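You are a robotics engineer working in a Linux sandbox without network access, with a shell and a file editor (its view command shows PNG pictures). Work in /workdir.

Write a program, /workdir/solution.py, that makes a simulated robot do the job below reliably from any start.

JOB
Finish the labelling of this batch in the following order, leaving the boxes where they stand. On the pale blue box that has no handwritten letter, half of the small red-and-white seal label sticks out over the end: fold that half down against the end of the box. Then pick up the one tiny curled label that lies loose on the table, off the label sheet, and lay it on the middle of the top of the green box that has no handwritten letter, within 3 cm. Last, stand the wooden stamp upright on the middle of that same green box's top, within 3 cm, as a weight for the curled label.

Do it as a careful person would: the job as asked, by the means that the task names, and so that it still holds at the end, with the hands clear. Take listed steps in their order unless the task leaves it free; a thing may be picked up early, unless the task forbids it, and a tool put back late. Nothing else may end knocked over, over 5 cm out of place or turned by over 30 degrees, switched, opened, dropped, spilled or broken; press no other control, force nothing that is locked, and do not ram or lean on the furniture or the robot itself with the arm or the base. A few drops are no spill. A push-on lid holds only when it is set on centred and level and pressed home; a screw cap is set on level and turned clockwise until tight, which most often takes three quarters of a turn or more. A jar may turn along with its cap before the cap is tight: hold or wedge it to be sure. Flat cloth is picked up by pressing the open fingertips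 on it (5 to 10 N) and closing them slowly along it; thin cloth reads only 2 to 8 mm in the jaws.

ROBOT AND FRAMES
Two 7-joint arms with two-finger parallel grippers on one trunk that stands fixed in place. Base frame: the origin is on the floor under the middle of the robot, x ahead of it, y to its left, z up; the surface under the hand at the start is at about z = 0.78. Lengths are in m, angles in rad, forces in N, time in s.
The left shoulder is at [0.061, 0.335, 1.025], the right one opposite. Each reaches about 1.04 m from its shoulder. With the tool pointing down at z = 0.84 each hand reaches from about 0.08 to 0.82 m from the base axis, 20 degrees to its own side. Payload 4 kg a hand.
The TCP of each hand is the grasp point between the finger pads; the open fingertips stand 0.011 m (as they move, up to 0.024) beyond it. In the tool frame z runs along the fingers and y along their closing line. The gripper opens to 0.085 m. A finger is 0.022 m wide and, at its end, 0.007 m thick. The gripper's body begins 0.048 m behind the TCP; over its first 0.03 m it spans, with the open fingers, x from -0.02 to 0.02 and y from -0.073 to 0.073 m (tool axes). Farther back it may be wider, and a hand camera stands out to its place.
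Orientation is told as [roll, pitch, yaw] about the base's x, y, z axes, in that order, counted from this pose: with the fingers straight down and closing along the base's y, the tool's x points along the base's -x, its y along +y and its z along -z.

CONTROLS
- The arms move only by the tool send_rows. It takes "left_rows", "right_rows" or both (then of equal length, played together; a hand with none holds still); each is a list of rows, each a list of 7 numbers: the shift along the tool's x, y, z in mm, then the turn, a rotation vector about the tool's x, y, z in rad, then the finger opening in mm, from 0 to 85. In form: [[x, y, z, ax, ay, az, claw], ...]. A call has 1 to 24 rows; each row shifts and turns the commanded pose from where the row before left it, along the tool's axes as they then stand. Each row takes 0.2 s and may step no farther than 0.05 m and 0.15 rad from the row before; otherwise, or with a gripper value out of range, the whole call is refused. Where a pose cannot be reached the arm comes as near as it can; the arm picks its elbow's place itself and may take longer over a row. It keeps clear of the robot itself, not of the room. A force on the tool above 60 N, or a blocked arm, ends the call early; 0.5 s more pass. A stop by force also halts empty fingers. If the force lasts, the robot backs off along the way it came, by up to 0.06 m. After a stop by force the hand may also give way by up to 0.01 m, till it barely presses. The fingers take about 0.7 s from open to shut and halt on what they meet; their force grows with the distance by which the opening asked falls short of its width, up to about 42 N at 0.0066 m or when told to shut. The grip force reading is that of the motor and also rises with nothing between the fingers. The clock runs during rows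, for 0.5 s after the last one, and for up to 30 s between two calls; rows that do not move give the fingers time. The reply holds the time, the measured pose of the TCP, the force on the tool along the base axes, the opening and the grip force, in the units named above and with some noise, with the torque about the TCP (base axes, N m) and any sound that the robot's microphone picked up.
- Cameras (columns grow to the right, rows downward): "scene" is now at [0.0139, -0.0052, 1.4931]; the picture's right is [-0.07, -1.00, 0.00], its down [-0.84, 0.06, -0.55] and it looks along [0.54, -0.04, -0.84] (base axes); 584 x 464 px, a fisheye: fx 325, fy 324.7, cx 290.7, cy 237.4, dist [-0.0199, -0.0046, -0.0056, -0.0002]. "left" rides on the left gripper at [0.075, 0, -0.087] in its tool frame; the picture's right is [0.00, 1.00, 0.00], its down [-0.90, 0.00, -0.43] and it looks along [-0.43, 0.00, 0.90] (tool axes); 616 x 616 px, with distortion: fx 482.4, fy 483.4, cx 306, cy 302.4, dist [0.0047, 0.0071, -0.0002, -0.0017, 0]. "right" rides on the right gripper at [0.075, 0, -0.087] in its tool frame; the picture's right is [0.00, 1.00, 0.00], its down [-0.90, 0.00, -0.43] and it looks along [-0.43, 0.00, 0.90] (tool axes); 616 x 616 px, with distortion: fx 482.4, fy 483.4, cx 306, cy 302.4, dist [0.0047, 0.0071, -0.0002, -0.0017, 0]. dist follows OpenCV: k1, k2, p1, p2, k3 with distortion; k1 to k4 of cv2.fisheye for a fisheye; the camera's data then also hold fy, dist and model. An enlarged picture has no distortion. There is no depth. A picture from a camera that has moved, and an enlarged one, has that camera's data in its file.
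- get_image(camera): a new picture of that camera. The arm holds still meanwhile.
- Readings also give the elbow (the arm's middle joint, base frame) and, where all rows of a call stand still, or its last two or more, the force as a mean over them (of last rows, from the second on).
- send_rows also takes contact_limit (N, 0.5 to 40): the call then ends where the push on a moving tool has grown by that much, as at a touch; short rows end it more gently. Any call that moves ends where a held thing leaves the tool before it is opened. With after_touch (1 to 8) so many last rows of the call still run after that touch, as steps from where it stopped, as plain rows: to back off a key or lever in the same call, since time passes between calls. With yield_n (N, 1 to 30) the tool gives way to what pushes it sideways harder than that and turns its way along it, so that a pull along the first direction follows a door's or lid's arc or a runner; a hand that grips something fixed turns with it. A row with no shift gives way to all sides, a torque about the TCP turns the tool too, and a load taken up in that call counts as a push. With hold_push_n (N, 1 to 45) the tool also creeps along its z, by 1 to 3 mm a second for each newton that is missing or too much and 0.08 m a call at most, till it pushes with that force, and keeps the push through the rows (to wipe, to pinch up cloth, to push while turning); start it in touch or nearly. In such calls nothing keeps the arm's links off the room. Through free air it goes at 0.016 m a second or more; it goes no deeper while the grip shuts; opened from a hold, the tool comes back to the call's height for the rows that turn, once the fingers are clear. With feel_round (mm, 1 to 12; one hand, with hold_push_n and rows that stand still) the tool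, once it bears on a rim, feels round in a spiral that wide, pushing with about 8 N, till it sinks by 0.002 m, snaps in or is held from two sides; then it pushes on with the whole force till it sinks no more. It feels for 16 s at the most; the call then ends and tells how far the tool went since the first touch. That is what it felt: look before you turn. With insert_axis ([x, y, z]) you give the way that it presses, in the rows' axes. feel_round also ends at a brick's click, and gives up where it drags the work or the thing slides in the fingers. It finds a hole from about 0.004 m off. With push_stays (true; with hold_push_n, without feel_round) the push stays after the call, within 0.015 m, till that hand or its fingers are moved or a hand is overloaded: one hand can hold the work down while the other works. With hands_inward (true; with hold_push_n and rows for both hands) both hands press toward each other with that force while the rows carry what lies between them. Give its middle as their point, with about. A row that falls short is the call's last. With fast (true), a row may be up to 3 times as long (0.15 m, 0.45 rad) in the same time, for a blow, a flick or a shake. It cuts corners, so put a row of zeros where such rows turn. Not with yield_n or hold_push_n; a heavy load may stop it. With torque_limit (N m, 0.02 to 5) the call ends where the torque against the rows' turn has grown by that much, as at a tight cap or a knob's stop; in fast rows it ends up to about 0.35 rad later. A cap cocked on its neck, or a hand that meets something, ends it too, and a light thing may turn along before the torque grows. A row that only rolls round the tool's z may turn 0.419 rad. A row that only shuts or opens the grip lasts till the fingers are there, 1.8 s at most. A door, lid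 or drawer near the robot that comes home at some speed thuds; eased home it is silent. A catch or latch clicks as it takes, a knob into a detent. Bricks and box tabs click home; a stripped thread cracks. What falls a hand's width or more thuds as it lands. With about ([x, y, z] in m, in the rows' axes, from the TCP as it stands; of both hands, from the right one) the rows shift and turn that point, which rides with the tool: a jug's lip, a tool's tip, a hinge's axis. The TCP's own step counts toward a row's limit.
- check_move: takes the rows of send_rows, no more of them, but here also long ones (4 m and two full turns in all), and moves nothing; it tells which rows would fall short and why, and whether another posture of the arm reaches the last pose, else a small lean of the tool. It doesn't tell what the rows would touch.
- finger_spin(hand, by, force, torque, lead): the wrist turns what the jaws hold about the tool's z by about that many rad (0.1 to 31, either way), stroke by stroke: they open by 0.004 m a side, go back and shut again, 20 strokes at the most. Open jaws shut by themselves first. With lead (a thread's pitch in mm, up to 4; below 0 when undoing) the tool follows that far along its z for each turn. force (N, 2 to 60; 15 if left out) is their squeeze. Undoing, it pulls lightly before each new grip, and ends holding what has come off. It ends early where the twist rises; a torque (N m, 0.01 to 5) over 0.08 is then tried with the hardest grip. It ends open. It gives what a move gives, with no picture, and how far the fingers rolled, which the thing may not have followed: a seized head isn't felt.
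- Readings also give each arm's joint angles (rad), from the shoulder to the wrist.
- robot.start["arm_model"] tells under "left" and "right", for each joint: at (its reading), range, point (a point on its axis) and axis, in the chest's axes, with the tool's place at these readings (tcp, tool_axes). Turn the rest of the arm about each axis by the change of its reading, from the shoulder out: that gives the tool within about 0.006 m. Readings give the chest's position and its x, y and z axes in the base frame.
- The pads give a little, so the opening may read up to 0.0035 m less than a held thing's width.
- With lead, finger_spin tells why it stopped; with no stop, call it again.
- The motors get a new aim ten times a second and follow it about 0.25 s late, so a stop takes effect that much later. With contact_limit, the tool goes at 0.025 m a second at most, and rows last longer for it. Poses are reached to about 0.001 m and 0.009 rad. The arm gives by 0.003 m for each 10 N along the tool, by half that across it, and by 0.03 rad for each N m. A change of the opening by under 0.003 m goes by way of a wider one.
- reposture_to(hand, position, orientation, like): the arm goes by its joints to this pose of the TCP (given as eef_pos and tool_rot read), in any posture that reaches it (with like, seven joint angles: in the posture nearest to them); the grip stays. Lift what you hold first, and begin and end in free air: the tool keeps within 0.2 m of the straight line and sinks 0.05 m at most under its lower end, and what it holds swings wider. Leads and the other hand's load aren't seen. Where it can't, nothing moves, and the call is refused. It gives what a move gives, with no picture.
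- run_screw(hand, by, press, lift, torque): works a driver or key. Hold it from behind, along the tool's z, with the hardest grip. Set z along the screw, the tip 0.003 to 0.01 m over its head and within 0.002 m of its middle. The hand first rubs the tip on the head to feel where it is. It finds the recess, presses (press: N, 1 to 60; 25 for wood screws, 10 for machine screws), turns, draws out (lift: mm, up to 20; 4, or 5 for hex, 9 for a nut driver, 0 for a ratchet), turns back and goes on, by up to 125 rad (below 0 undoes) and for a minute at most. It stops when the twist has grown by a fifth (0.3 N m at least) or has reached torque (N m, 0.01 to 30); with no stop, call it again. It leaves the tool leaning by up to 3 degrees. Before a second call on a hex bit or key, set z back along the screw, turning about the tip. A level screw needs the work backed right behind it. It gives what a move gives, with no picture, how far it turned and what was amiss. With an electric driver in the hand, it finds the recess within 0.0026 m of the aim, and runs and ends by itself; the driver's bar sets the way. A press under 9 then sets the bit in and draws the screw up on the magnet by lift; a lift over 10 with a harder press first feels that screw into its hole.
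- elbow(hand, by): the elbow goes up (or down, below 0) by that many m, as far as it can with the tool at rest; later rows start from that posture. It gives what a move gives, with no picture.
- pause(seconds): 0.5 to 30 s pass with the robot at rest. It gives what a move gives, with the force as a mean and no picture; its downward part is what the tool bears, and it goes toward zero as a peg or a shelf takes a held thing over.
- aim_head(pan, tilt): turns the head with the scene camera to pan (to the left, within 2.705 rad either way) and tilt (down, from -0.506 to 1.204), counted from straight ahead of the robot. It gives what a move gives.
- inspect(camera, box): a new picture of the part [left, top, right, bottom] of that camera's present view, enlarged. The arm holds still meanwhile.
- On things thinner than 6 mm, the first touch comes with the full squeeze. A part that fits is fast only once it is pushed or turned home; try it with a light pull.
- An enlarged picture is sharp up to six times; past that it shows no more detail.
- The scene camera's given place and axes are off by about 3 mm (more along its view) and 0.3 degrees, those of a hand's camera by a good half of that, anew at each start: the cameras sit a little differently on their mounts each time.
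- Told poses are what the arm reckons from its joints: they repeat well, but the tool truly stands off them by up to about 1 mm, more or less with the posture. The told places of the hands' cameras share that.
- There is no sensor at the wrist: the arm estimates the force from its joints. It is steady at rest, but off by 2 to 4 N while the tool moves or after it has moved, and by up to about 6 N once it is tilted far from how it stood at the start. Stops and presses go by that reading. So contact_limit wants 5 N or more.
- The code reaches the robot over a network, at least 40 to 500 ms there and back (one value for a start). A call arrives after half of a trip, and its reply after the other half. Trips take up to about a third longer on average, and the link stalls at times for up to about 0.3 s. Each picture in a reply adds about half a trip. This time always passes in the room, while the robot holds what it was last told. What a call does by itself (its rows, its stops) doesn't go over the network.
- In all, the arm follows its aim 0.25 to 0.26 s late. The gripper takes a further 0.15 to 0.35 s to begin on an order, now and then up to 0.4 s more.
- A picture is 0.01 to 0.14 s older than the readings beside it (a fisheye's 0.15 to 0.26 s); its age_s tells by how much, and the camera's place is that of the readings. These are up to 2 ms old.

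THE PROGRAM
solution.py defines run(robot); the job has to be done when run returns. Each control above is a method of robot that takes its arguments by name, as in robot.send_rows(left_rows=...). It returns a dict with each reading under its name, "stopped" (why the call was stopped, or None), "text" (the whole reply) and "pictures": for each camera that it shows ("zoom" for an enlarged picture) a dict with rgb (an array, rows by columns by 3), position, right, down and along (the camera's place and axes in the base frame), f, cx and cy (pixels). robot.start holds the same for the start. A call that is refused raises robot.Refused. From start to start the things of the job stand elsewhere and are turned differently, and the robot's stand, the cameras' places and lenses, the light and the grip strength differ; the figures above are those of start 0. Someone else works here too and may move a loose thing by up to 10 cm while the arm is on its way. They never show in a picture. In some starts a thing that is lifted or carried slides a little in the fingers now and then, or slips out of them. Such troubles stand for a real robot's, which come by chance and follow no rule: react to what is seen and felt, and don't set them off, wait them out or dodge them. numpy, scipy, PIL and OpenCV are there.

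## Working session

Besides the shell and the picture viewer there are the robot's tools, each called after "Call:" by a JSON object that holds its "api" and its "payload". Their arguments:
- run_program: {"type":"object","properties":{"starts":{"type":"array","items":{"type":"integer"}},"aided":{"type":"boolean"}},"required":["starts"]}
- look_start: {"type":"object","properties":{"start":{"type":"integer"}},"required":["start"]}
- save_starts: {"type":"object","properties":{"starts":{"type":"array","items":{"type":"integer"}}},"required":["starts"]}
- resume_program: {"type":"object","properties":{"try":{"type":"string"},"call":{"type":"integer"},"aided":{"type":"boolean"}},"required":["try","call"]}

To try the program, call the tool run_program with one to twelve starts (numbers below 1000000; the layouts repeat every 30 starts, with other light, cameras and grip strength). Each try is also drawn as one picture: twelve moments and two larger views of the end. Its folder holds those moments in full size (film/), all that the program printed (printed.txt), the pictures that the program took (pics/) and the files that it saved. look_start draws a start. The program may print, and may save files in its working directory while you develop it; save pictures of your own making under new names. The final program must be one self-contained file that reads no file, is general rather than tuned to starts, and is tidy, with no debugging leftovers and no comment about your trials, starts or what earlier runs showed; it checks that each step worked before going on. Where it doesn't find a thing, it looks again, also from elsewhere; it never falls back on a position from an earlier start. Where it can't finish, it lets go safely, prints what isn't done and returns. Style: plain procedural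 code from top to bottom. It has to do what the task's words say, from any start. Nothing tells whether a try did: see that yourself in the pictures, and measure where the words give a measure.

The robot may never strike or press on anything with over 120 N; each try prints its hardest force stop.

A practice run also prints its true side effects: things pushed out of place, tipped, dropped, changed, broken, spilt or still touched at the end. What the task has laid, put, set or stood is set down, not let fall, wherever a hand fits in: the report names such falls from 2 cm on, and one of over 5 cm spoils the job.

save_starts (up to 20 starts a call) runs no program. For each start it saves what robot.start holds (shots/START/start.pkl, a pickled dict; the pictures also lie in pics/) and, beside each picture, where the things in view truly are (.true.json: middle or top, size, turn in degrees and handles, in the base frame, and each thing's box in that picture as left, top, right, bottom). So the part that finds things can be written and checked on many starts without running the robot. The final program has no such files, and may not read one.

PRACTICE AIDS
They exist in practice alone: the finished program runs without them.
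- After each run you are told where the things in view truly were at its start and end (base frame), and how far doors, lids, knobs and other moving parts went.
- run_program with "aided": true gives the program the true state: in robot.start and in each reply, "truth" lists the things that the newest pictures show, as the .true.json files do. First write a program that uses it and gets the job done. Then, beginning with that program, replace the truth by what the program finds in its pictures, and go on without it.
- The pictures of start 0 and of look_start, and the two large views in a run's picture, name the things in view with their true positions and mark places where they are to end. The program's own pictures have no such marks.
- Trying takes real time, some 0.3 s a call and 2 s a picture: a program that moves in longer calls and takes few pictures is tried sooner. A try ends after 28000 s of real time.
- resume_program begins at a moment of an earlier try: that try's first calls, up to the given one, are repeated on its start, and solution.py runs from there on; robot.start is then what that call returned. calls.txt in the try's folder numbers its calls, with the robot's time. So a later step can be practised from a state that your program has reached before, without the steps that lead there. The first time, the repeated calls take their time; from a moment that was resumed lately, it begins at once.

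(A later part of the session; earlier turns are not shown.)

```bash
cd /workdir && ls && ls runs | tail -40 && cat dev/build.sh && cat dev/p_head.py dev/p_see.py
```

```text
__pycache__
dev
pics
runs
shots
solution.py
start0
v
002_start1
004_start1
005_start1
006_start1
007_start1
008_start1
009_start2
009_start28
009_start5
010_start108
010_start36
010_start37
010_start40
010_start46
010_start50
010_start54
010_start63
010_start72
011_start50
012_start50
013_start120
013_start123
013_start127
013_start130
013_start132
013_start138
013_start144
013_start149
014_start1021
014_start10219
014_start11242
014_start12265
014_start2044
014_start3065
014_start4088
014_start5111
014_start6133
014_start7154
014_start8176
014_start9197
cd /workdir
cat dev/p_head.py dev/p_see.py dev/p_find.py dev/p_move.py dev/p_job.py > solution.py
[ "$1" = final ] || cat dev/shim.py >> solution.py
python3 -m pyflakes solution.py 2>/dev/null || python3 -m py_compile solution.py
wc -l solution.py
"""Fold the loose seal, lay the curled label on the unmarked green box, and weight it with the stamp.

Things are found by colour and measured by fitting their outlines to the pictures. Heights that
matter are felt by touch. Each step is checked in a new picture and repeated if it did not work.
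Lengths are in m and angles in rad, but finger openings ("claw") are in mm.
"""
import cv2
import numpy as np
from scipy.optimize import minimize
from scipy.spatial.transform import Rotation

UP = np.array([0.0, 0.0, 1.0])
TABLE = 0.78
TABLE_TINTS = np.array([0.0, -0.21])

# The robot.
SIDE = {"left": 1, "right": -1}
SHOULDER = {"left": np.array([0.061, 0.335, 1.025]), "right": np.array([0.061, -0.335, 1.025])}
POINTING_DOWN = np.diag([-1.0, 1.0, -1.0])
CAMERA_PLACE = np.array([0.075, 0.0, -0.087])    # in the tool frame
CAMERA_ALONG = np.array([-0.43, 0.0, 0.903])
WRIST = 0.31                                     # from the TCP back to the wrist
REACH = 0.71                                     # shoulder to wrist, with the elbow still bent
TIP = 0.024                                      # nearly shut fingertips beyond the TCP
FINGER_WIDTH, FINGER_THICKNESS = 0.022, 0.007
CLEAR_HEIGHT = 0.94                              # the hand passes over everything on the table
SWING_HEIGHT = 1.03                              # the same, for moves by the joints

# The things.
GREEN_BOX = np.array([0.151, 0.117, 0.0355])
GREEN_BAND = (0.006, 0.0485)                     # the cream band, along the box from its middle
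BLUE_BOX = np.array([0.133, 0.083, 0.0615])
BLUE_TOPS = TABLE + BLUE_BOX[2] * np.array([1, 2])
LEAST_INK = 25e-6                                # the least area of a handwritten letter
LABEL_HALF = 0.009
FOLDED = 0.25                                    # the greatest slope of a seal that lies down
FRAME_OUTER, FRAME_INNER = (0.0083, 0.00545), (0.0066, 0.0038)    # red frame: length, half width
STAMP_BASE = np.array([0.062, 0.032, 0.018])
KNOB_HEIGHT, KNOB_RADIUS, NECK_RADIUS = 0.0615, 0.0162, 0.008

ATTEMPTS = 4

# For each hand: the commanded place, rotation and claw, and whether it holds a thing.
hands = {}


class Trouble(Exception):
    """A step did not go as planned."""


# ---------------------------------------------------------------- geometry of pictures

def ahead(heading):
    return np.array([np.cos(heading), np.sin(heading), 0.0])


def across(heading):
    return np.array([-np.sin(heading), np.cos(heading), 0.0])


def fisheye_radius(angle, k):
    return angle * (1 + k[0] * angle ** 2 + k[1] * angle ** 4 + k[2] * angle ** 6 + k[3] * angle ** 8)


def project(pic, points):
    """Pixels of points in the base frame. The slight distortion of the hand cameras is left out."""
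    offset = np.asarray(points) - pic["position"]
    x, y, z = offset @ pic["right"], offset @ pic["down"], offset @ pic["along"]
    if pic.get("model") == "fisheye":
        radius = np.maximum(np.hypot(x, y), 1e-9)
        scale = fisheye_radius(np.arctan2(radius, z), pic["dist"]) / radius
    else:
        scale = 1 / np.maximum(z, 0.01)
    return np.stack([pic["cx"] + pic["f"] * x * scale, pic["cy"] + pic.get("fy", pic["f"]) * y * scale], -1)


def ray(pic, pixel):
    x, y, z = (pixel[0] - pic["cx"]) / pic["f"], (pixel[1] - pic["cy"]) / pic.get("fy", pic["f"]), 1.0
    if pic.get("model") == "fisheye":
        angles = np.linspace(0, 1.3, 200)
        radius = max(np.hypot(x, y), 1e-6)
        z = radius / np.tan(np.interp(radius, fisheye_radius(angles, pic["dist"]), angles))
    direction = x * pic["right"] + y * pic["down"] + z * pic["along"]
    return direction / np.linalg.norm(direction)


def on_level(pic, pixel, z):
    """The point at height z that a pixel shows."""
    direction = ray(pic, pixel)
    return pic["position"] + direction * (z - pic["position"][2]) / min(direction[2], -1e-3)


def pixels_per_metre(pic, point):
    return pic["f"] / np.linalg.norm(point - pic["position"])


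def on_work_area(point):
    return 0.2 < point[0] < 1.05 and abs(point[1]) < 0.65


def flatten(pic, origin, axis_u, axis_v, span_u, span_v):
    """A flat face of a thing, seen squarely at 2 px a mm, with each pixel's place on the face."""
    u, v = np.meshgrid(np.arange(*span_u, 0.0005), np.arange(*span_v, 0.0005))
    pixels = project(pic, origin + u[..., None] * axis_u + v[..., None] * axis_v).astype(np.float32)
    return cv2.remap(pic["rgb"], pixels, None, cv2.INTER_LINEAR, borderMode=cv2.BORDER_REPLICATE), u, v


# ---------------------------------------------------------------- colours

def tints(pic):
    """Red and blue against green, as log ratios, which are blind to light and shade."""
    rgb = cv2.GaussianBlur(pic["rgb"].astype(np.float32), (0, 0), 0.8) + 4
    return np.log(rgb[..., 0] / rgb[..., 1]), np.log(rgb[..., 2] / rgb[..., 1]), rgb.max(axis=2) > 18


def colour_cast(pic):
    """How far the table's tints in this picture are off their usual values."""
    red, blue, lit = tints(pic)
    spots = [(x, y, TABLE) for x in np.arange(0.35, 0.9, 0.01) for y in np.arange(-0.5, 0.5, 0.01)]
    u, v = project(pic, spots).T.astype(int)
    inside = (u >= 0) & (u < lit.shape[1]) & (v >= 0) & (v < lit.shape[0])
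    u, v = u[inside], v[inside]
    off = np.stack([red[v, u], blue[v, u]], axis=1) - TABLE_TINTS
    off = off[lit[v, u] & (np.abs(off) < 0.15).all(axis=1)]
    return np.median(off, axis=0) if len(off) > 30 else np.zeros(2)


def with_masks(pic, cast):
    """The picture with a mask for each colour that matters."""
    red, blue, lit = tints(pic)
    red, blue = red - cast[0], blue - cast[1]
    return dict(pic, cast=cast, masks={
        "red": lit & (red > 0.3) & (blue > -0.12) & (red - blue > 0.15),
        "pink": lit & (red > 0.05) & (red + blue > 0.07) & (red - blue > -0.05),
        "green": lit & (red < -0.1) & (blue < -0.6),
        "pale": lit & (red < -0.06) & (red > -0.5) & (blue > -0.06) & (blue < 0.35),
        "wood": lit & (red > 0.12) & (blue < -0.22) & (red - blue > 0.42),
        "table": (np.abs(red) < 0.15) & (blue < -0.08) & (blue > -0.45),
    })


def blobs(mask, gap, least):
    """The patches of a mask, with gaps of that many pixels bridged: (mask, middle, size) each."""
    bridged = cv2.morphologyEx(mask.astype(np.uint8), cv2.MORPH_CLOSE, np.ones((gap, gap), np.uint8))
    count, names, stats, middles = cv2.connectedComponentsWithStats(bridged)
    return [((names == i) & mask, middles[i], max(stats[i, 2:4]))
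            for i in np.argsort(-stats[:, 4]) if i > 0 and stats[i, 4] >= least]


def red_marks(pic, shade, level):
    """Label-sized red patches at about this height, with the shares of the colours round them."""
    masks = pic["masks"]
    height, width = masks[shade].shape
    rows, columns = np.mgrid[:height, :width]
    gap = int(0.002 * pixels_per_metre(pic, on_level(pic, (width / 2, height / 2), level))) + 3
    marks = []
    for mask, middle, size in blobs(masks[shade], gap, 12):
        place = on_level(pic, middle, level)
        whole = not (mask[[0, -1]].any() or mask[:, [0, -1]].any())
        scale = pixels_per_metre(pic, place)
        if whole and on_work_area(place) and 0.008 < size / scale < 0.028:
            distance = np.hypot(columns - middle[0], rows - middle[1])
            ring = (distance > 0.7 * size) & (distance < 1.2 * size)
            shares = {name: masks[name][ring].mean() for name in ("pale", "green", "table", "pink")}
            marks.append(dict(shares, mask=mask, pixel=middle, place=place, area=mask.sum() / scale ** 2))
    return marks


def ink_area(flat, channel, darker_than, where):
    """The area of strokes that are much darker than the card round them, on a flattened face."""
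    shade = cv2.GaussianBlur(flat[..., channel].astype(np.float32), (0, 0), 1.0)
    card = cv2.morphologyEx(shade, cv2.MORPH_CLOSE, np.ones((21, 21), np.uint8))
    return np.count_nonzero((shade < darker_than * card) & where) * 0.0005 ** 2


# ---------------------------------------------------------------- outlines and their fit

def face(origin, axis_u, axis_v, span_u, span_v):
    """A rectangle that faces along axis_u x axis_v."""
    return np.array([origin + span_u[i] * axis_u + span_v[j] * axis_v for i, j in ((0, 0), (1, 0), (1, 1), (0, 1))])


def label_outline(fold, heading, slopes):
    """The red frame of a label whose halves leave the fold at these slopes, as six strips."""
    (length, width), (inner_length, inner_width) = FRAME_OUTER, FRAME_INNER
    strips = [((0, length), (inner_width, width)), ((0, length), (-width, -inner_width)),
              ((inner_length, length), (-width, width))]
    ways = [np.cos(slope) * ahead(heading) + np.sin(slope) * UP for slope in slopes]
    return [face(fold, way, side, *strip)
            for way, side in zip(ways, (-across(heading), across(heading))) for strip in strips]


def seal_outline(values):
    """A seal with one half on a box's end: x, y, z of the fold, heading into the box, free half's slope."""
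    return label_outline(values[:3], values[3], (-np.pi / 2, values[4]))


def curled_outline(values):
    """A label with one half lying flat: x, y, z of the fold, heading to the raised half, its slope."""
    return label_outline(values[:3], values[3], (np.pi, values[4]))


def green_outline(values):
    """The green faces of a pile of boxes on the table: x, y, z of its top's middle, heading."""
    top, along, side = values[:3], ahead(values[3]), across(values[3])
    half_length, half_width = GREEN_BOX[:2] / 2
    width, height = (-half_width, half_width), (TABLE - top[2], 0)
    faces = [face(top + half_length * along, side, UP, width, height),
             face(top - half_length * along, UP, side, height, width)]
    for span in ((-half_length, GREEN_BAND[0]), (GREEN_BAND[1], half_length)):
        faces += [face(top, along, side, span, width), face(top - half_width * side, along, UP, span, height),
                  face(top + half_width * side, UP, along, height, span)]
    return faces


def stamp_outline(values):
    """An upright stamp: x, y, z of its sole's middle, heading of its long side."""
    foot = values[:3]
    half_length, half_width = STAMP_BASE[:2] / 2
    around = np.linspace(0, 2 * np.pi, 16, endpoint=False)
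    circle = np.stack([np.cos(around), np.sin(around), 0 * around], axis=1)
    neck = [foot + NECK_RADIUS * circle + z * UP for z in (STAMP_BASE[2], KNOB_HEIGHT)]
    knob = [foot + KNOB_RADIUS * np.cos(a) * circle + (KNOB_HEIGHT + KNOB_RADIUS * np.sin(a)) * UP
            for a in np.linspace(-1.4, 1.4, 9)]
    base = [face(foot + z * UP, ahead(values[3]), across(values[3]), (-half_length, half_length),
                 (-half_width, half_width)) for z in (0.004, STAMP_BASE[2])]
    return [np.vstack(base), np.vstack(neck), np.vstack(knob)]


def draw(pic, parts, shape):
    """The mask of an outline's parts: convex solids, and faces as far as they are turned to the camera."""
    drawn = np.zeros(shape, np.uint8)
    for part in parts:
        corners = np.clip(project(pic, part) * 16, -1e5, 1e5).astype(np.int32)
        if len(part) > 4 or cv2.contourArea(corners, oriented=True) < 0:
            cv2.fillConvexPoly(drawn, cv2.convexHull(corners), 1, shift=4)
    return drawn


def cut_out(pic, mask, margin=25):
    """A view for fitting: the part of a picture round a mask, and that part of the mask."""
    left, top, width, height = cv2.boundingRect(mask.astype(np.uint8))
    left, top, right, bottom = max(left - margin, 0), max(top - margin, 0), left + width + margin, top + height + margin
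    return dict(pic, cx=pic["cx"] - left, cy=pic["cy"] - top), mask[top:bottom, left:right].astype(np.uint8)


def match(parts, views):
    """How well an outline covers the masks of all views, from 0 to 1."""
    scores = []
    for pic, mask in views:
        drawn = draw(pic, parts, mask.shape)
        scores.append(2 * cv2.countNonZero(drawn & mask) / (cv2.countNonZero(drawn) + cv2.countNonZero(mask) + 1))
    return np.mean(scores)


def fit(outline, views, guesses, steps, keep=3):
    """The values with which an outline matches the views best, and that match.

    The best few guesses are refined. Each row of steps is a way in which the values may change.
    """
    steps = np.array(steps, float)
    if steps.ndim == 1:
        steps = np.diag(steps)[steps != 0]
    corners = np.vstack([np.zeros(len(steps)), np.eye(len(steps))])
    results = []
    for values in sorted(np.array(guesses, float), key=lambda guess: -match(outline(guess), views))[:keep]:
        for size in (1.0, -0.5, 0.25):
            result = minimize(lambda u: -match(outline(values + u @ steps), views), corners[0], method="Nelder-Mead",
                              options={"initial_simplex": size * corners, "xatol": 0.03, "fatol": 1e-3, "maxfev": 250})
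            values = values + result.x @ steps
        results.append((values, -result.fun))
    return max(results, key=lambda item: item[1])
```

```bash
cd /workdir && cat dev/p_find.py dev/p_move.py
```

```text
# ---------------------------------------------------------------- things in a picture

def middle_of(mask):
    moments = cv2.moments(mask.astype(np.uint8))
    return np.array([moments["m10"], moments["m01"]]) / max(moments["m00"], 1)


def centred(outline, values, view):
    """The values, shifted at their height so that the outline lies on the middle of the view's mask."""
    pic, mask = view
    wanted = on_level(pic, middle_of(mask), values[2])
    values = np.array([*wanted, *values[3:]])
    for _ in range(2):
        values[:3] += wanted - on_level(pic, middle_of(draw(pic, outline(values), mask.shape)), values[2])
    return values


def measure_seal(pic, mark, levels):
    view = cut_out(pic, mark["mask"])
    line_of_sight = ray(pic, mark["pixel"])
    facing = np.arctan2(line_of_sight[1], line_of_sight[0])
    guesses = [centred(seal_outline, (0, 0, z, facing + turn, slope), view)
               for z in levels for turn in np.arange(-1.2, 1.3, 0.15) for slope in (0, 0.4, 0.8, 1.2, 1.6)]
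    return fit(seal_outline, [view], guesses, (0.0006, 0.0006, 0, 0.08, 0.2))


def measure_label(pic, mark, level):
    view = cut_out(pic, mark["mask"])
    guesses = [centred(curled_outline, (0, 0, level, heading, slope), view)
               for heading in np.arange(0, 2 * np.pi, 0.15) for slope in (0.2, 0.7, 1.1, 1.5, 1.9)]
    return fit(curled_outline, [view], guesses, (0.0006, 0.0006, 0, 0.08, 0.2), keep=5)


def seal_box_ink(pic, seal):
    """The area of black strokes on the end of the box that bears this seal. Its print is teal."""
    flat, u, v = flatten(pic, seal[:3], across(seal[3]), -UP, (-0.034, 0.034), (0.006, 0.05))
    return ink_area(flat, 2, 0.45, (np.abs(u) > 0.008) | (v > 0.011))


def measure_green(pic, mask, tops):
    """The pile of green boxes that fits the mask best, given some places where its top may be."""
    view = cut_out(pic, mask)
    guesses = [(*top, heading) for top in tops for heading in np.arange(0, 2 * np.pi, np.pi / 8)]
    return fit(green_outline, [view], guesses, (0.008, 0.008, 0, 0.15), keep=6)[0]


def green_piles(pic):
    """The piles of green boxes in a picture, each taken out of the mask when it has been fitted."""
    mask = np.zeros_like(pic["masks"]["green"])
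    for patch, middle, _ in blobs(pic["masks"]["green"], 3, 50):
        if on_work_area(on_level(pic, middle, TABLE)):
            mask |= patch
    piles = []
    while mask.any() and len(piles) < 4:
        pixels = np.argwhere(mask)[:, ::-1]
        tops = [on_level(pic, pixel, TABLE + count * GREEN_BOX[2])
                for pixel in pixels[np.linspace(0, len(pixels) - 1, 60).astype(int)] for count in (1, 2)]
        pile = measure_green(pic, mask, tops)
        drawn = draw(pic, green_outline(pile), mask.shape) > 0
        if mask[drawn].mean() < 0.6:
            break
        piles.append(pile)
        mask &= ~drawn
    return piles


def green_box_ink(pic, pile):
    """The area of black strokes on the top of a pile, outside the printed band and wattage."""
    half_length, half_width = GREEN_BOX[:2] / 2 - 0.004
    flat, u, v = flatten(pic, pile[:3], ahead(pile[3]), across(pile[3]),
                         (-half_length, half_length), (-half_width, half_width))
    return ink_area(flat, 1, 0.55, (u < GREEN_BAND[0] - 0.003) | ((u > GREEN_BAND[1] + 0.002) & (np.abs(v) > 0.025)))


def wooden_patches(pic):
    """Patches of the stamp's colour and of about its size, the largest first."""
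    patches = []
    for mask, middle, size in blobs(pic["masks"]["wood"], 5, 40):
        place = on_level(pic, middle, TABLE + 0.04)
        scale = pixels_per_metre(pic, place)
        if on_work_area(place) and 0.03 < size / scale < 0.13 and mask.sum() / scale ** 2 > 0.0007:
            patches.append(mask)
    return patches


def measure_stamp(pic, mask, level):
    view = cut_out(pic, mask)
    guesses = [centred(stamp_outline, (0, 0, level, heading), view) for heading in np.arange(0, np.pi, 0.2)]
    return fit(stamp_outline, [view], guesses, (0.002, 0.002, 0, 0.1), keep=2)


def follow_pile(pic, pile, reach):
    """A pile of green boxes, fitted anew up to that far from where it was last seen."""
    shifts = np.linspace(-reach, reach, 9)
    guesses = [pile + (x, y, 0, 0) for x in shifts for y in shifts]
    return fit(green_outline, [(pic, pic["masks"]["green"].astype(np.uint8))], guesses, (0.005, 0.005, 0, 0.05))[0]


def cover(pic, parts, colour):
    """The share of an outline that has this colour."""
    drawn = draw(pic, parts, pic["rgb"].shape[:2]) > 0
    return np.count_nonzero(pic["masks"][colour] & drawn) / max(np.count_nonzero(drawn), 1)


# ---------------------------------------------------------------- reach and room

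def orientation(yaw, pitch=0.0, roll=0.0):
    return Rotation.from_euler("xyz", [roll, pitch, yaw]).as_matrix() @ POINTING_DOWN


def angle_between(rotation, other):
    return Rotation.from_matrix(rotation.T @ other).magnitude()


def nearest_hand(point):
    return "left" if point[1] > -0.04 else "right"


def azimuth(hand, point):
    """The heading from a shoulder to a point."""
    return np.arctan2(point[1] - SHOULDER[hand][1], point[0] - SHOULDER[hand][0])


def wrist_turn(hand, point, yaw):
    """How far a yaw is turned outward from the arm's own heading. The wrist is at ease from 0.3 on."""
    return (SIDE[hand] * (yaw - azimuth(hand, point)) + 0.7) % (2 * np.pi) - 0.7


def turned(hand, point, turn):
    return orientation(azimuth(hand, point) + SIDE[hand] * turn)


def leaned(hand, point, rotation, lean):
    """The rotation with the fingers leaned away from the shoulder."""
    return Rotation.from_rotvec(-lean * across(azimuth(hand, point))).as_matrix() @ rotation


def stretch(hand, place, rotation):
    return np.linalg.norm(place - WRIST * rotation[:, 2] - SHOULDER[hand])


def reaching(hand, point, rotation, offset):
    """The pose that has a point at this offset in the tool frame, leaned no more than the reach needs."""
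    for lean in np.arange(0, 0.9, 0.01):
        tilted = leaned(hand, point, rotation, lean)
        if stretch(hand, point - tilted @ offset, tilted) < REACH:
            return point - tilted @ offset, tilted
    raise Trouble("a place is out of reach")


def raised(hand, place, rotation, height):
    """The place, lifted to at least this height and drawn toward the shoulder till it is within reach."""
    place = np.array([place[0], place[1], max(place[2], height)])
    wrist = place - WRIST * rotation[:, 2] - SHOULDER[hand]
    distance = np.linalg.norm(wrist[:2])
    place[:2] -= wrist[:2] / distance * max(distance - np.sqrt(max(REACH ** 2 - wrist[2] ** 2, 0)), 0)
    return place


def hand_points(place, rotation, claw):
    """Points on the outside of the fingers, the gripper's body and its camera."""
    finger = claw / 2000 + FINGER_THICKNESS
    levels = [(TIP, 0.011, finger), (-0.01, 0.011, finger + 0.01), (-0.048, 0.02, 0.073), (-0.078, 0.04, 0.073)]
    points = [(x * half_x, y * half_y, z) for z, half_x, half_y in levels for x in (-1, 1) for y in (-1, 0, 1)]
    points += [CAMERA_PLACE + (x, y, 0.02) for x in (-0.02, 0.02) for y in (-0.025, 0.025)]
    return place + np.array(points) @ rotation.T


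def clearance(points, piles):
    """The least distance from points to piles of boxes, each given as (top's middle, heading, size)."""
    distances = [1.0]
    for top, heading, size in piles:
        offset = (points - top) @ np.array([ahead(heading), across(heading), UP]).T
        offset[:, :2] = np.abs(offset[:, :2]) - size[:2] / 2
        distances.append(np.linalg.norm(np.maximum(offset, 0), axis=1).min())
    return min(distances)


# ---------------------------------------------------------------- moves

def measured_pose(reading, hand):
    roll, pitch, yaw = reading[hand + "_tool_rot"]
    return np.array(reading[hand + "_eef_pos"]), orientation(yaw, pitch, roll)


def straight_rows(start, rotation, place, end_rotation, claw, step):
    turn = Rotation.from_matrix(rotation.T @ end_rotation).as_rotvec()
    count = int(max(np.linalg.norm(place - start) / step, np.linalg.norm(turn) / 0.12)) + 1
    rows = []
    for _ in range(count):
        rows.append([*map(float, rotation.T @ (place - start) * 1000 / count), *map(float, turn / count), claw])
        rotation = rotation @ Rotation.from_rotvec(turn / count).as_matrix()
    return rows


def note_pose(hand, reading, place, rotation, tolerance):
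    """Keep the commanded pose, unless the arm stands off it. Returns whether the arm got there."""
    here, here_rotation = measured_pose(reading, hand)
    error, angle = np.linalg.norm(here - place), angle_between(here_rotation, rotation)
    hands[hand].update(place=here if error > tolerance else place, rotation=here_rotation if angle > 0.02 else rotation)
    return error < 0.012 and angle < 0.08


def move(robot, hand, place, rotation=None, claw=None, step=0.04, settle=0, touch=None):
    """Go straight to a pose. With touch (N), stop at a contact. Returns the last reading."""
    state = hands[hand]
    start = state["place"]
    rotation = state["rotation"] if rotation is None else rotation
    state["claw"] = claw = state["claw"] if claw is None else claw
    rows = straight_rows(start, state["rotation"], place, rotation, claw, step) + [[0] * 6 + [claw]] * settle
    options = {"contact_limit": touch} if touch else {}
    for first in range(0, len(rows), 24):
        reading = robot.send_rows(**{hand + "_rows": rows[first:first + 24]}, **options)
        if reading["stopped"]:
            break
    touched = touch and reading["stopped"] and "as much as was asked" in reading["stopped"]
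    if touched:
        way = (place - start) / np.linalg.norm(place - start)
        place = start + way * ((measured_pose(reading, hand)[0] - start) @ way)
    arrived = note_pose(hand, reading, place, rotation, 0.002 if settle else 0.005)
    if reading["stopped"] and not touched:
        raise Trouble(reading["stopped"])
    if not arrived:
        raise Trouble("the arm fell short of a pose")
    return reading


def shift(robot, hand, by, **options):
    return move(robot, hand, hands[hand]["place"] + by, **options)


def set_claw(robot, hand, claw):
    return shift(robot, hand, 0, claw=claw, settle=2)


def swing(robot, hand, place, rotation):
    """Go to a pose by the joints, into a posture with the elbow up and no joint near its end."""
    roll, pitch, yaw = Rotation.from_matrix(rotation @ POINTING_DOWN).as_euler("xyz")
    posture = [-SIDE[hand] * azimuth(hand, place) - 0.3, 0.6, -0.5, 1.3, 0.3, 1.2,
               np.pi - 0.4 - wrist_turn(hand, place, yaw)]
    try:
        reading = robot.reposture_to(hand=hand, position=place.tolist(), orientation=[roll, pitch, yaw],
                                     like=np.clip(posture, -2.8, 2.8).tolist())
    except robot.Refused:
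        return
    note_pose(hand, reading, place, rotation, 0.005)


def travel(robot, hand, place, rotation, claw=85, far=False):
    """Bring an empty hand to a pose by a way that leads over everything on the table."""
    here, here_rotation = hands[hand]["place"], hands[hand]["rotation"]
    far = far or np.linalg.norm((place - here)[:2]) > 0.2 or angle_between(rotation, here_rotation) > 1.0
    height = SWING_HEIGHT if far else CLEAR_HEIGHT
    if here[2] < height - 0.002:
        move(robot, hand, raised(hand, here, here_rotation, height))
    if far:
        swing(robot, hand, raised(hand, place, rotation, height), rotation)
    if place[2] < CLEAR_HEIGHT - 0.002:
        move(robot, hand, raised(hand, place, rotation, CLEAR_HEIGHT), rotation, claw)
    move(robot, hand, place, rotation, claw, settle=1)


def park(robot, keep=None):
    """Take the hands, except the one to keep, out of the work area and out of the head's view."""
    for hand, side in SIDE.items():
        place = np.array([0.48, side * 0.56, 1.05])
        if hand != keep and np.linalg.norm(hands[hand]["place"] - place) > 0.02:
            travel(robot, hand, place, turned(hand, place, 0.4), far=True)


def let_go(robot):
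    """After trouble: set down whatever is held, and back off upward."""
    for hand, state in hands.items():
        try:
            if state["holding"]:
                state["holding"] = False
                if robot.pause(seconds=0.5)[hand + "_grip_width"] > 0.01 or state["tiny"]:
                    shift(robot, hand, (TABLE + 0.015 - state["place"][2]) * UP, step=0.004, touch=6)
                set_claw(robot, hand, 24 if state["tiny"] else 60)
            if state["place"][2] < CLEAR_HEIGHT:
                shift(robot, hand, -0.06 * state["rotation"][:, 2], step=0.02)
        except Trouble as trouble:
            print(f"While letting go: {trouble}.")


# ---------------------------------------------------------------- looking

def picture(robot, camera):
    pic = robot.get_image(camera=camera)["pictures"][camera]
    return dict(with_masks(pic, colour_cast(pic)), camera=camera)


def enlarged(robot, pic, point, half):
    """A new picture of the part round a point, which is twice half pixels wide in pic."""
    u, v = np.clip(project(pic, point), half, np.array(pic["rgb"].shape[1::-1]) - half).astype(int).tolist()
    reply = robot.inspect(camera=pic["camera"], box=[u - half, v - half, u + half, v + half])
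    return with_masks(reply["pictures"]["zoom"], pic["cast"])


def look_at(robot, hand, point, distance, rotation=None):
    """A picture by a hand's camera, from at least that far."""
    rotation = turned(hand, point, 0.35) if rotation is None else rotation
    place, rotation = reaching(hand, point, rotation, CAMERA_PLACE + distance * CAMERA_ALONG)
    back = -rotation @ CAMERA_ALONG
    park(robot, keep=hand)
    travel(robot, hand, place + back * max(CLEAR_HEIGHT - place[2], 0) / back[2], rotation)
    return picture(robot, hand)


def search(robot, what, find, *known):
    """Run a finder on the head camera's picture and, failing that, on the hand cameras' from elsewhere."""
    park(robot)
    found = find(robot, picture(robot, "scene"), *known)
    for x, y in ((0.7, 0.15), (0.45, 0.15), (0.7, -0.2), (0.45, -0.2)):
        if found is None:
            spot = np.array([x, y, TABLE])
            found = find(robot, look_at(robot, nearest_hand(spot), spot, 0.42), *known)
    if found is None:
        raise Trouble(f"{what} was not found")
    return found


def marks_in_view(robot, pic, level):
    """The label-sized red marks that a camera sees. The head's picture is enlarged piece by piece."""
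    pieces = [pic]
    if pic["camera"] == "scene":
        pieces = [enlarged(robot, pic, np.array([x, y, TABLE]), 70) for x in (0.8, 0.48) for y in (-0.3, 0, 0.3)]
    marks = [mark for piece in pieces for mark in red_marks(piece, "pink", level)]
    distinct = []
    for mark in sorted(marks, key=lambda mark: -mark["area"]):
        if all(np.linalg.norm(mark["place"] - other["place"]) > 0.012 for other in distinct):
            distinct.append(mark)
    return distinct


def mark_near(pic, point, within):
    """The largest red mark that lies near a point, if there is one."""
    marks = red_marks(pic, "red", point[2])
    return next((mark for mark in marks if np.linalg.norm(mark["place"] - point) < within), None)
```

```bash
cd /workdir && cat dev/p_job.py dev/shim.py
```

```text
# ---------------------------------------------------------------- step 1: the seal

def examine_seal(robot, seal):
    """Measure a seal from close by, and from one side so that the slope of its free half shows."""
    hand = nearest_hand(seal)
    for turn in (0.55, -0.45):
        wide = look_at(robot, hand, seal[:3], 0.19, orientation(seal[3] + SIDE[hand] * turn, -0.45))
        pic = enlarged(robot, wide, seal[:3], 60)
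        mark = mark_near(pic, seal[:3], 0.015)
        measured, quality = measure_seal(pic, mark, [seal[2]]) if mark else (None, 0)
        if quality > 0.75:
            return measured
    raise Trouble("the seal was not seen well")


def unlettered_seals(robot, wide, piles):
    """The seals on pale blue boxes without a letter in a hand's picture. All blue piles are noted."""
    seals = []
    for mark in [mark for mark in red_marks(wide, "pink", BLUE_TOPS[-1]) if mark["pale"] > 0.7][:3]:
        pic = enlarged(robot, wide, mark["place"], 100)
        near = mark_near(pic, mark["place"], 0.01)
        seal, quality = measure_seal(pic, near, BLUE_TOPS) if near else (None, 0)
        if quality > 0.65:
            piles.append((seal[:3] + BLUE_BOX[0] / 2 * ahead(seal[3]), seal[3], BLUE_BOX))
            if seal_box_ink(pic, seal) < LEAST_INK:
                seals.append(seal)
    return seals


def find_seal(robot, wide, piles):
    """The seal that sticks up on a pale blue box without a letter."""
    for mark in [mark for mark in marks_in_view(robot, wide, BLUE_TOPS[-1]) if mark["pale"] > 0.8][:3]:
        hand, point = nearest_hand(mark["place"]), mark["place"]
        pic = look_at(robot, hand, point, 0.28, leaned(hand, point, turned(hand, point, 0.35), 0.3))
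        for seal in unlettered_seals(robot, pic, piles):
            seal = examine_seal(robot, seal)
            if seal[4] > FOLDED:
                return seal
    return None


def fold_seal(robot, job):
    """Sweep the free half over the box's edge with the shut fingertips, and press it down."""
    if "seal" in job:
        job["seal"] = examine_seal(robot, job.pop("seal"))
    else:
        job["seal"] = search(robot, "the loose seal", find_seal, job["piles"])
    seal = job["seal"]
    hand = nearest_hand(seal)
    inward, rotation = ahead(seal[3]), orientation(seal[3], -0.45)
    start = seal[:3] + LABEL_HALF / 2 * UP - rotation @ (FINGER_WIDTH / 2, 0, TIP)
    travel(robot, hand, start - 0.025 * inward + 0.03 * UP, rotation, claw=0)
    move(robot, hand, start - 0.018 * inward, step=0.015, settle=1)
    move(robot, hand, start + LABEL_HALF / 2 * inward, step=0.005, touch=6)
    shift(robot, hand, -0.012 * UP, step=0.001, touch=5)
    robot.pause(seconds=1.0)
    shift(robot, hand, 0.04 * UP, step=0.02)

    if examine_seal(robot, seal)[4] > FOLDED:
        raise Trouble("the seal still stands up")


# ---------------------------------------------------------------- step 2: the curled label

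def find_green_box(robot, wide, piles):
    """The green box without a letter. The other green piles are noted."""
    found = None
    for pile in green_piles(wide):
        pic = enlarged(robot, wide, pile[:3], 55) if wide["camera"] == "scene" else wide
        pile = follow_pile(pic, pile, 0.015)
        if found is None and cover(pic, green_outline(pile), "green") > 0.8 and green_box_ink(pic, pile) < LEAST_INK:
            found = pile
        else:
            piles.append((pile[:3], pile[3], GREEN_BOX))
    return found


def examine_box(robot, job):
    """Measure the green box anew from above, and return the picture."""
    if "box" not in job:
        job["box"] = search(robot, "the green box without a letter", find_green_box, job["piles"])
    box = job.pop("box")
    pic = look_at(robot, nearest_hand(box), box[:3], 0.27)
    box = follow_pile(pic, box, 0.1)
    if cover(pic, green_outline(box), "green") < 0.7:
        raise Trouble("the green box was not seen well")
    job["box"] = box
    return pic


def all_piles(job):
    return job["piles"] + [(job["box"][:3], job["box"][3], GREEN_BOX)]


def examine_label(robot, point):
    """The curled label near a point, measured from the first side that shows it well."""
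    hand = nearest_hand(point)
    for turn in (0.35, 1.2, 2.2):
        wide = look_at(robot, hand, point, 0.24, turned(hand, point, turn))
        marks = [mark for mark in red_marks(wide, "pink", point[2]) if mark["pink"] < 0.1 and mark["pale"] < 0.5]
        marks = [mark for mark in marks if np.linalg.norm(mark["place"] - point) < 0.12]
        for mark in sorted(marks, key=lambda mark: np.linalg.norm(mark["place"] - point))[:2]:
            pic = enlarged(robot, wide, mark["place"], 55)
            near = mark_near(pic, mark["place"], 0.012)
            label, quality = measure_label(pic, near, point[2]) if near else (None, 0)
            if quality > 0.75:
                return label
    return None


def find_label(robot, wide, piles):
    """The label that lies alone on the bare table: neither on the sheet nor on a box."""
    for mark in marks_in_view(robot, wide, TABLE):
        sight = np.linspace(mark["place"], wide["position"], 200)
        if mark["table"] > 0.4 and mark["pink"] < 0.1 and clearance(sight, piles) > 0:
            label = examine_label(robot, mark["place"])
            if label is not None:
                return label
    return None


def pinch_label(robot, hand, label):
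    """Pinch the label across its fold. Returns the hand's rotation and its tips' height over the ground."""
    fold, tips = label[:3], np.array([0, 0, TIP])
    yaw = min(label[3] + np.pi / 2, label[3] - np.pi / 2, key=lambda yaw: abs(wrist_turn(hand, fold, yaw) - 1.8))
    upright = orientation(yaw)
    travel(robot, hand, *reaching(hand, fold + 0.08 * UP, upright, tips), claw=28)
    pic = enlarged(robot, picture(robot, hand), fold, 70)
    if not mark_near(pic, fold, 0.01):
        raise Trouble("the label is no longer where it was")

    place, rotation = reaching(hand, fold + 0.012 * UP, upright, tips)
    move(robot, hand, place, rotation, step=0.02, settle=1)
    shift(robot, hand, -0.018 * UP, step=0.002, touch=5)
    shift(robot, hand, 0.001 * UP, settle=1)
    height = (hands[hand]["place"] + rotation @ tips - fold)[2]
    if height > 0.006:
        raise Trouble("the fingers met something before the table")
    set_claw(robot, hand, 0)
    hands[hand].update(holding=True, tiny=True)
    lifted = np.array([fold[0], fold[1], max(fold[2] + 0.035, TABLE + 0.06)])
    move(robot, hand, *reaching(hand, lifted, upright, tips), step=0.01, settle=1)
    if mark_near(enlarged(robot, picture(robot, hand), fold, 70), fold, 0.012):
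        hands[hand]["holding"] = False
        raise Trouble("the label stayed behind")
    return upright, height


def label_on_box(robot, job):
    """The label, if it lies on the green box."""
    wide = examine_box(robot, job)
    top = job["box"][:3]
    pic = enlarged(robot, wide, top, 170)
    for mark in red_marks(pic, "red", top[2]):
        if clearance(mark["place"][None], all_piles(job)[-1:]) < 0.001:
            label, quality = measure_label(pic, mark, top[2])
            if quality > 0.55:
                return label
    return None


def off_middle(job, point):
    return np.linalg.norm(point[:2] - job["box"][:2])


def lay_label(robot, job):
    """Pinch up the curled label and lay it on the middle of the green box."""
    label = label_on_box(robot, job)
    if label is None:
        label = search(robot, "the curled label", find_label, all_piles(job))
    if off_middle(job, label) > 0.015:
        hand, top, tips = nearest_hand(label), job["box"][:3], np.array([0, 0, TIP])
        upright, height = pinch_label(robot, hand, label)
        place, rotation = reaching(hand, top + 0.025 * UP, upright, tips)
        move(robot, hand, place, rotation, step=0.02)
        move(robot, hand, place + (height + 0.002 - 0.025) * UP, step=0.004, settle=1, touch=5)
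        hands[hand]["holding"] = False
        set_claw(robot, hand, 6)
        shift(robot, hand, 0.002 * UP, claw=24, settle=2)
        move(robot, hand, *reaching(hand, top + 0.06 * UP, upright, tips), step=0.015)
        label = label_on_box(robot, job)
    if label is None or off_middle(job, label) > 0.02:
        raise Trouble("the label does not lie on the middle of the box")
    job["label"] = label - [*job["box"][:3], 0, 0]


# ---------------------------------------------------------------- step 3: the stamp

def stamp_in(pic, job):
    """The upright stamp in a picture, on the table or on the green box."""
    for mask in wooden_patches(pic):
        stamp, quality = measure_stamp(pic, mask, job["box"][2])
        if clearance(stamp[None, :3], all_piles(job)[-1:]) > 0.001:
            stamp, quality = measure_stamp(pic, mask, TABLE)
        if quality > 0.78:
            return stamp
    return None


def find_stamp(robot, wide, job):
    for mask in wooden_patches(wide)[:3]:
        point = on_level(wide, middle_of(mask), TABLE + 0.04)
        stamp = stamp_in(look_at(robot, nearest_hand(point), point, 0.3), job)
        if stamp is not None:
            return stamp
    return None


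def plan_grip(stamp, job):
    """The hand, and its rotations at the stamp and at the box, with the least lean and room to spare."""
    knob, goal = stamp[:3] + KNOB_HEIGHT * UP, job["box"][:3] + KNOB_HEIGHT * UP
    plans = []
    for hand in SIDE:
        for turn in (0.3, 0.0, 0.7, 1.1, 1.5, 1.9):
            for lean in np.arange(0, 0.75, 0.03):
                rotations = [leaned(hand, point, turned(hand, point, turn), lean) for point in (knob, goal)]
                poses = list(zip((knob, goal), rotations))
                stretches = [stretch(hand, point + 0.04 * UP, rotation) for point, rotation in poses]
                if max(stretches) < REACH and min(stretches) > 0.25:
                    room = min(clearance(hand_points(*pose, 60), all_piles(job)) for pose in poses)
                    cost = lean + 0.3 * abs(turn - 0.3) + 0.3 * (hand != nearest_hand(knob)) + 80 * max(0.02 - room, 0)
                    plans.append((cost, hand, *rotations))
    if not plans:
        raise Trouble("the stamp is out of reach")
    return min(plans, key=lambda plan: plan[0])[1:]


def grip_place(foot, rotation):
    return foot + KNOB_HEIGHT * UP - 0.005 * rotation[:, 2]


def grip_stamp(robot, hand, stamp, rotation, job):
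    """Grip the stamp by its knob, after a last look from close by. Returns where it stood."""
    travel(robot, hand, grip_place(stamp[:3], rotation) - 0.075 * rotation[:, 2], rotation, claw=60)
    seen = stamp_in(picture(robot, hand), job)
    if seen is None or np.linalg.norm(seen[:3] - stamp[:3]) > 0.015:
        raise Trouble("the stamp is no longer where it was")
    move(robot, hand, grip_place(seen[:3], rotation), step=0.015, settle=1)
    width = set_claw(robot, hand, 0)[hand + "_grip_width"]
    hands[hand].update(holding=True, tiny=False)
    if abs(width - 2 * KNOB_RADIUS) > 0.006:
        raise Trouble("the fingers missed the stamp's knob")
    return seen


def carrying_height(stamp, job):
    """The lowest height of the stamp's sole at which it passes the boxes on its way."""
    body = np.vstack(stamp_outline(stamp)) - stamp[:3]
    for height in job["box"][2] + np.array([0.015, 0.05, 0.1]):
        way = np.linspace([*stamp[:2], height], [*job["box"][:2], height], 30)
        if clearance((way[:, None] + body).reshape(-1, 3), job["piles"]) > 0.012:
            break
    return height


def stand_stamp(robot, job):
    """Carry the stamp by its knob and set it on the label, so that its sole smooths the curl open."""
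    stamp = search(robot, "the upright stamp", find_stamp, job)
    if off_middle(job, stamp) < 0.022:
        return
    hand, at_stamp, at_box = plan_grip(stamp, job)
    park(robot, keep=hand)
    stamp = grip_stamp(robot, hand, stamp, at_stamp, job)
    rise = (carrying_height(stamp, job) - stamp[2]) * UP
    shift(robot, hand, rise, step=0.015)

    outward = ahead(job["label"][3])
    on_label = job["label"][:3] + 0.002 * outward
    over = grip_place(job["box"][:3] + on_label - 0.012 * outward, at_box)
    move(robot, hand, np.array([over[0], over[1], hands[hand]["place"][2]]), at_box, step=0.02, settle=1)
    job["box"] = follow_pile(picture(robot, hand), job["box"], 0.1)
    goal = grip_place(job["box"][:3] + on_label, at_box)
    move(robot, hand, goal + 0.015 * UP - 0.012 * outward, step=0.004, touch=8)
    move(robot, hand, goal + 0.002 * UP, step=0.003, touch=8)
    shift(robot, hand, -0.012 * UP, step=0.002, touch=6)
    hands[hand]["holding"] = False
    set_claw(robot, hand, 60)
    shift(robot, hand, -0.09 * at_box[:, 2], step=0.02, settle=1)

    pic = picture(robot, hand)
    job["box"] = follow_pile(pic, job["box"], 0.02)
    stamp = stamp_in(pic, job)
    if stamp is None or off_middle(job, stamp) > 0.022:
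        raise Trouble("the stamp does not stand on the middle of the box")


# ---------------------------------------------------------------- the job

def attempt(robot, step, job):
    """Try a step till it has worked, a few times at most."""
    for _ in range(ATTEMPTS):
        try:
            step(robot, job)
            return True
        except (Trouble, robot.Refused) as trouble:
            print(f"Trouble in {step.__name__}: {trouble}.")
            let_go(robot)
    return False


def clear_hands(robot, job):
    park(robot)


def run(robot):
    for hand in SIDE:
        place, rotation = measured_pose(robot.start, hand)
        hands[hand] = {"place": place, "rotation": rotation, "claw": 85, "holding": False}
    robot.aim_head(pan=0.0, tilt=0.85)

    job = {"piles": []}
    steps = [("folding the seal", fold_seal), ("laying the label on the green box", lay_label),
             ("standing the stamp on it", stand_stamp)]
    while steps and attempt(robot, steps[0][1], job):
        steps.pop(0)
    attempt(robot, clear_hands, job)
    print("Not done: " + ", ".join(name for name, _ in steps) + "." if steps else "The job is done.")


# ---- dev shim
import sys as _sys
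_log = open('log.txt', 'w')
def _say(*a): _log.write(' '.join(str(x) for x in a) + '\n'); _log.flush()
np.set_printoptions(suppress=True, precision=4, linewidth=200)
def _wrap(name):
    f = globals()[name]
    def g(*a, **k):
        r = f(*a, **k)
        _say('   =', name, r if not isinstance(r, tuple) or name != 'plan_grip' else (r[0], Rotation.from_matrix(r[1] @ POINTING_DOWN).as_euler('xyz')))
        return r
    globals()[name] = g
for _n in ('measure_seal', 'measure_label', 'measure_stamp', 'follow_pile', 'green_box_ink', 'seal_box_ink', 'cover', 'plan_grip', 'carrying_height'): _wrap(_n)
class _Spy:
    def __init__(s, robot): s.r = robot; s.start = robot.start; s.Refused = robot.Refused; s.n = 0
    def __getattr__(s, name):
        f = getattr(s.r, name)
        def g(**k):
            s.n += 1
            fr = _sys._getframe(1); chain = []
            while fr and fr.f_code.co_name != 'attempt' and len(chain) < 5: chain.append(fr.f_code.co_name); fr = fr.f_back
            try: r = f(**k)
            except s.Refused as e:
                _say(s.n, name, 'REFUSED', e); raise
            h = k.get('hand') or ('left' if 'left_rows' in k else 'right' if 'right_rows' in k else None)
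            if h: _say(s.n, r.get('time_s'), '<'.join(chain[:3]), h[0], r[h + '_eef_pos'], r[h + '_tool_rot'], 'F', r[h + '_wrist_force'], 'w', r[h + '_grip_width'], 'J', np.round(r[h + '_joint angles'], 1).tolist(), r['stopped'] or '', *[l for l in r['text'].split('\n') if not l.startswith(('time_s', 'left_', 'right_', 'chest', 'head', 'left joints', 'right joints')) and not r['stopped']])
            else: _say(s.n, r.get('time_s'), name, '<'.join(chain[:3]), k)
            return r
        return g
_run = run
import builtins as _b
def print(*a): _say('PRINT', *a); _b.print(*a)
def run(robot): _run(_Spy(robot))
```

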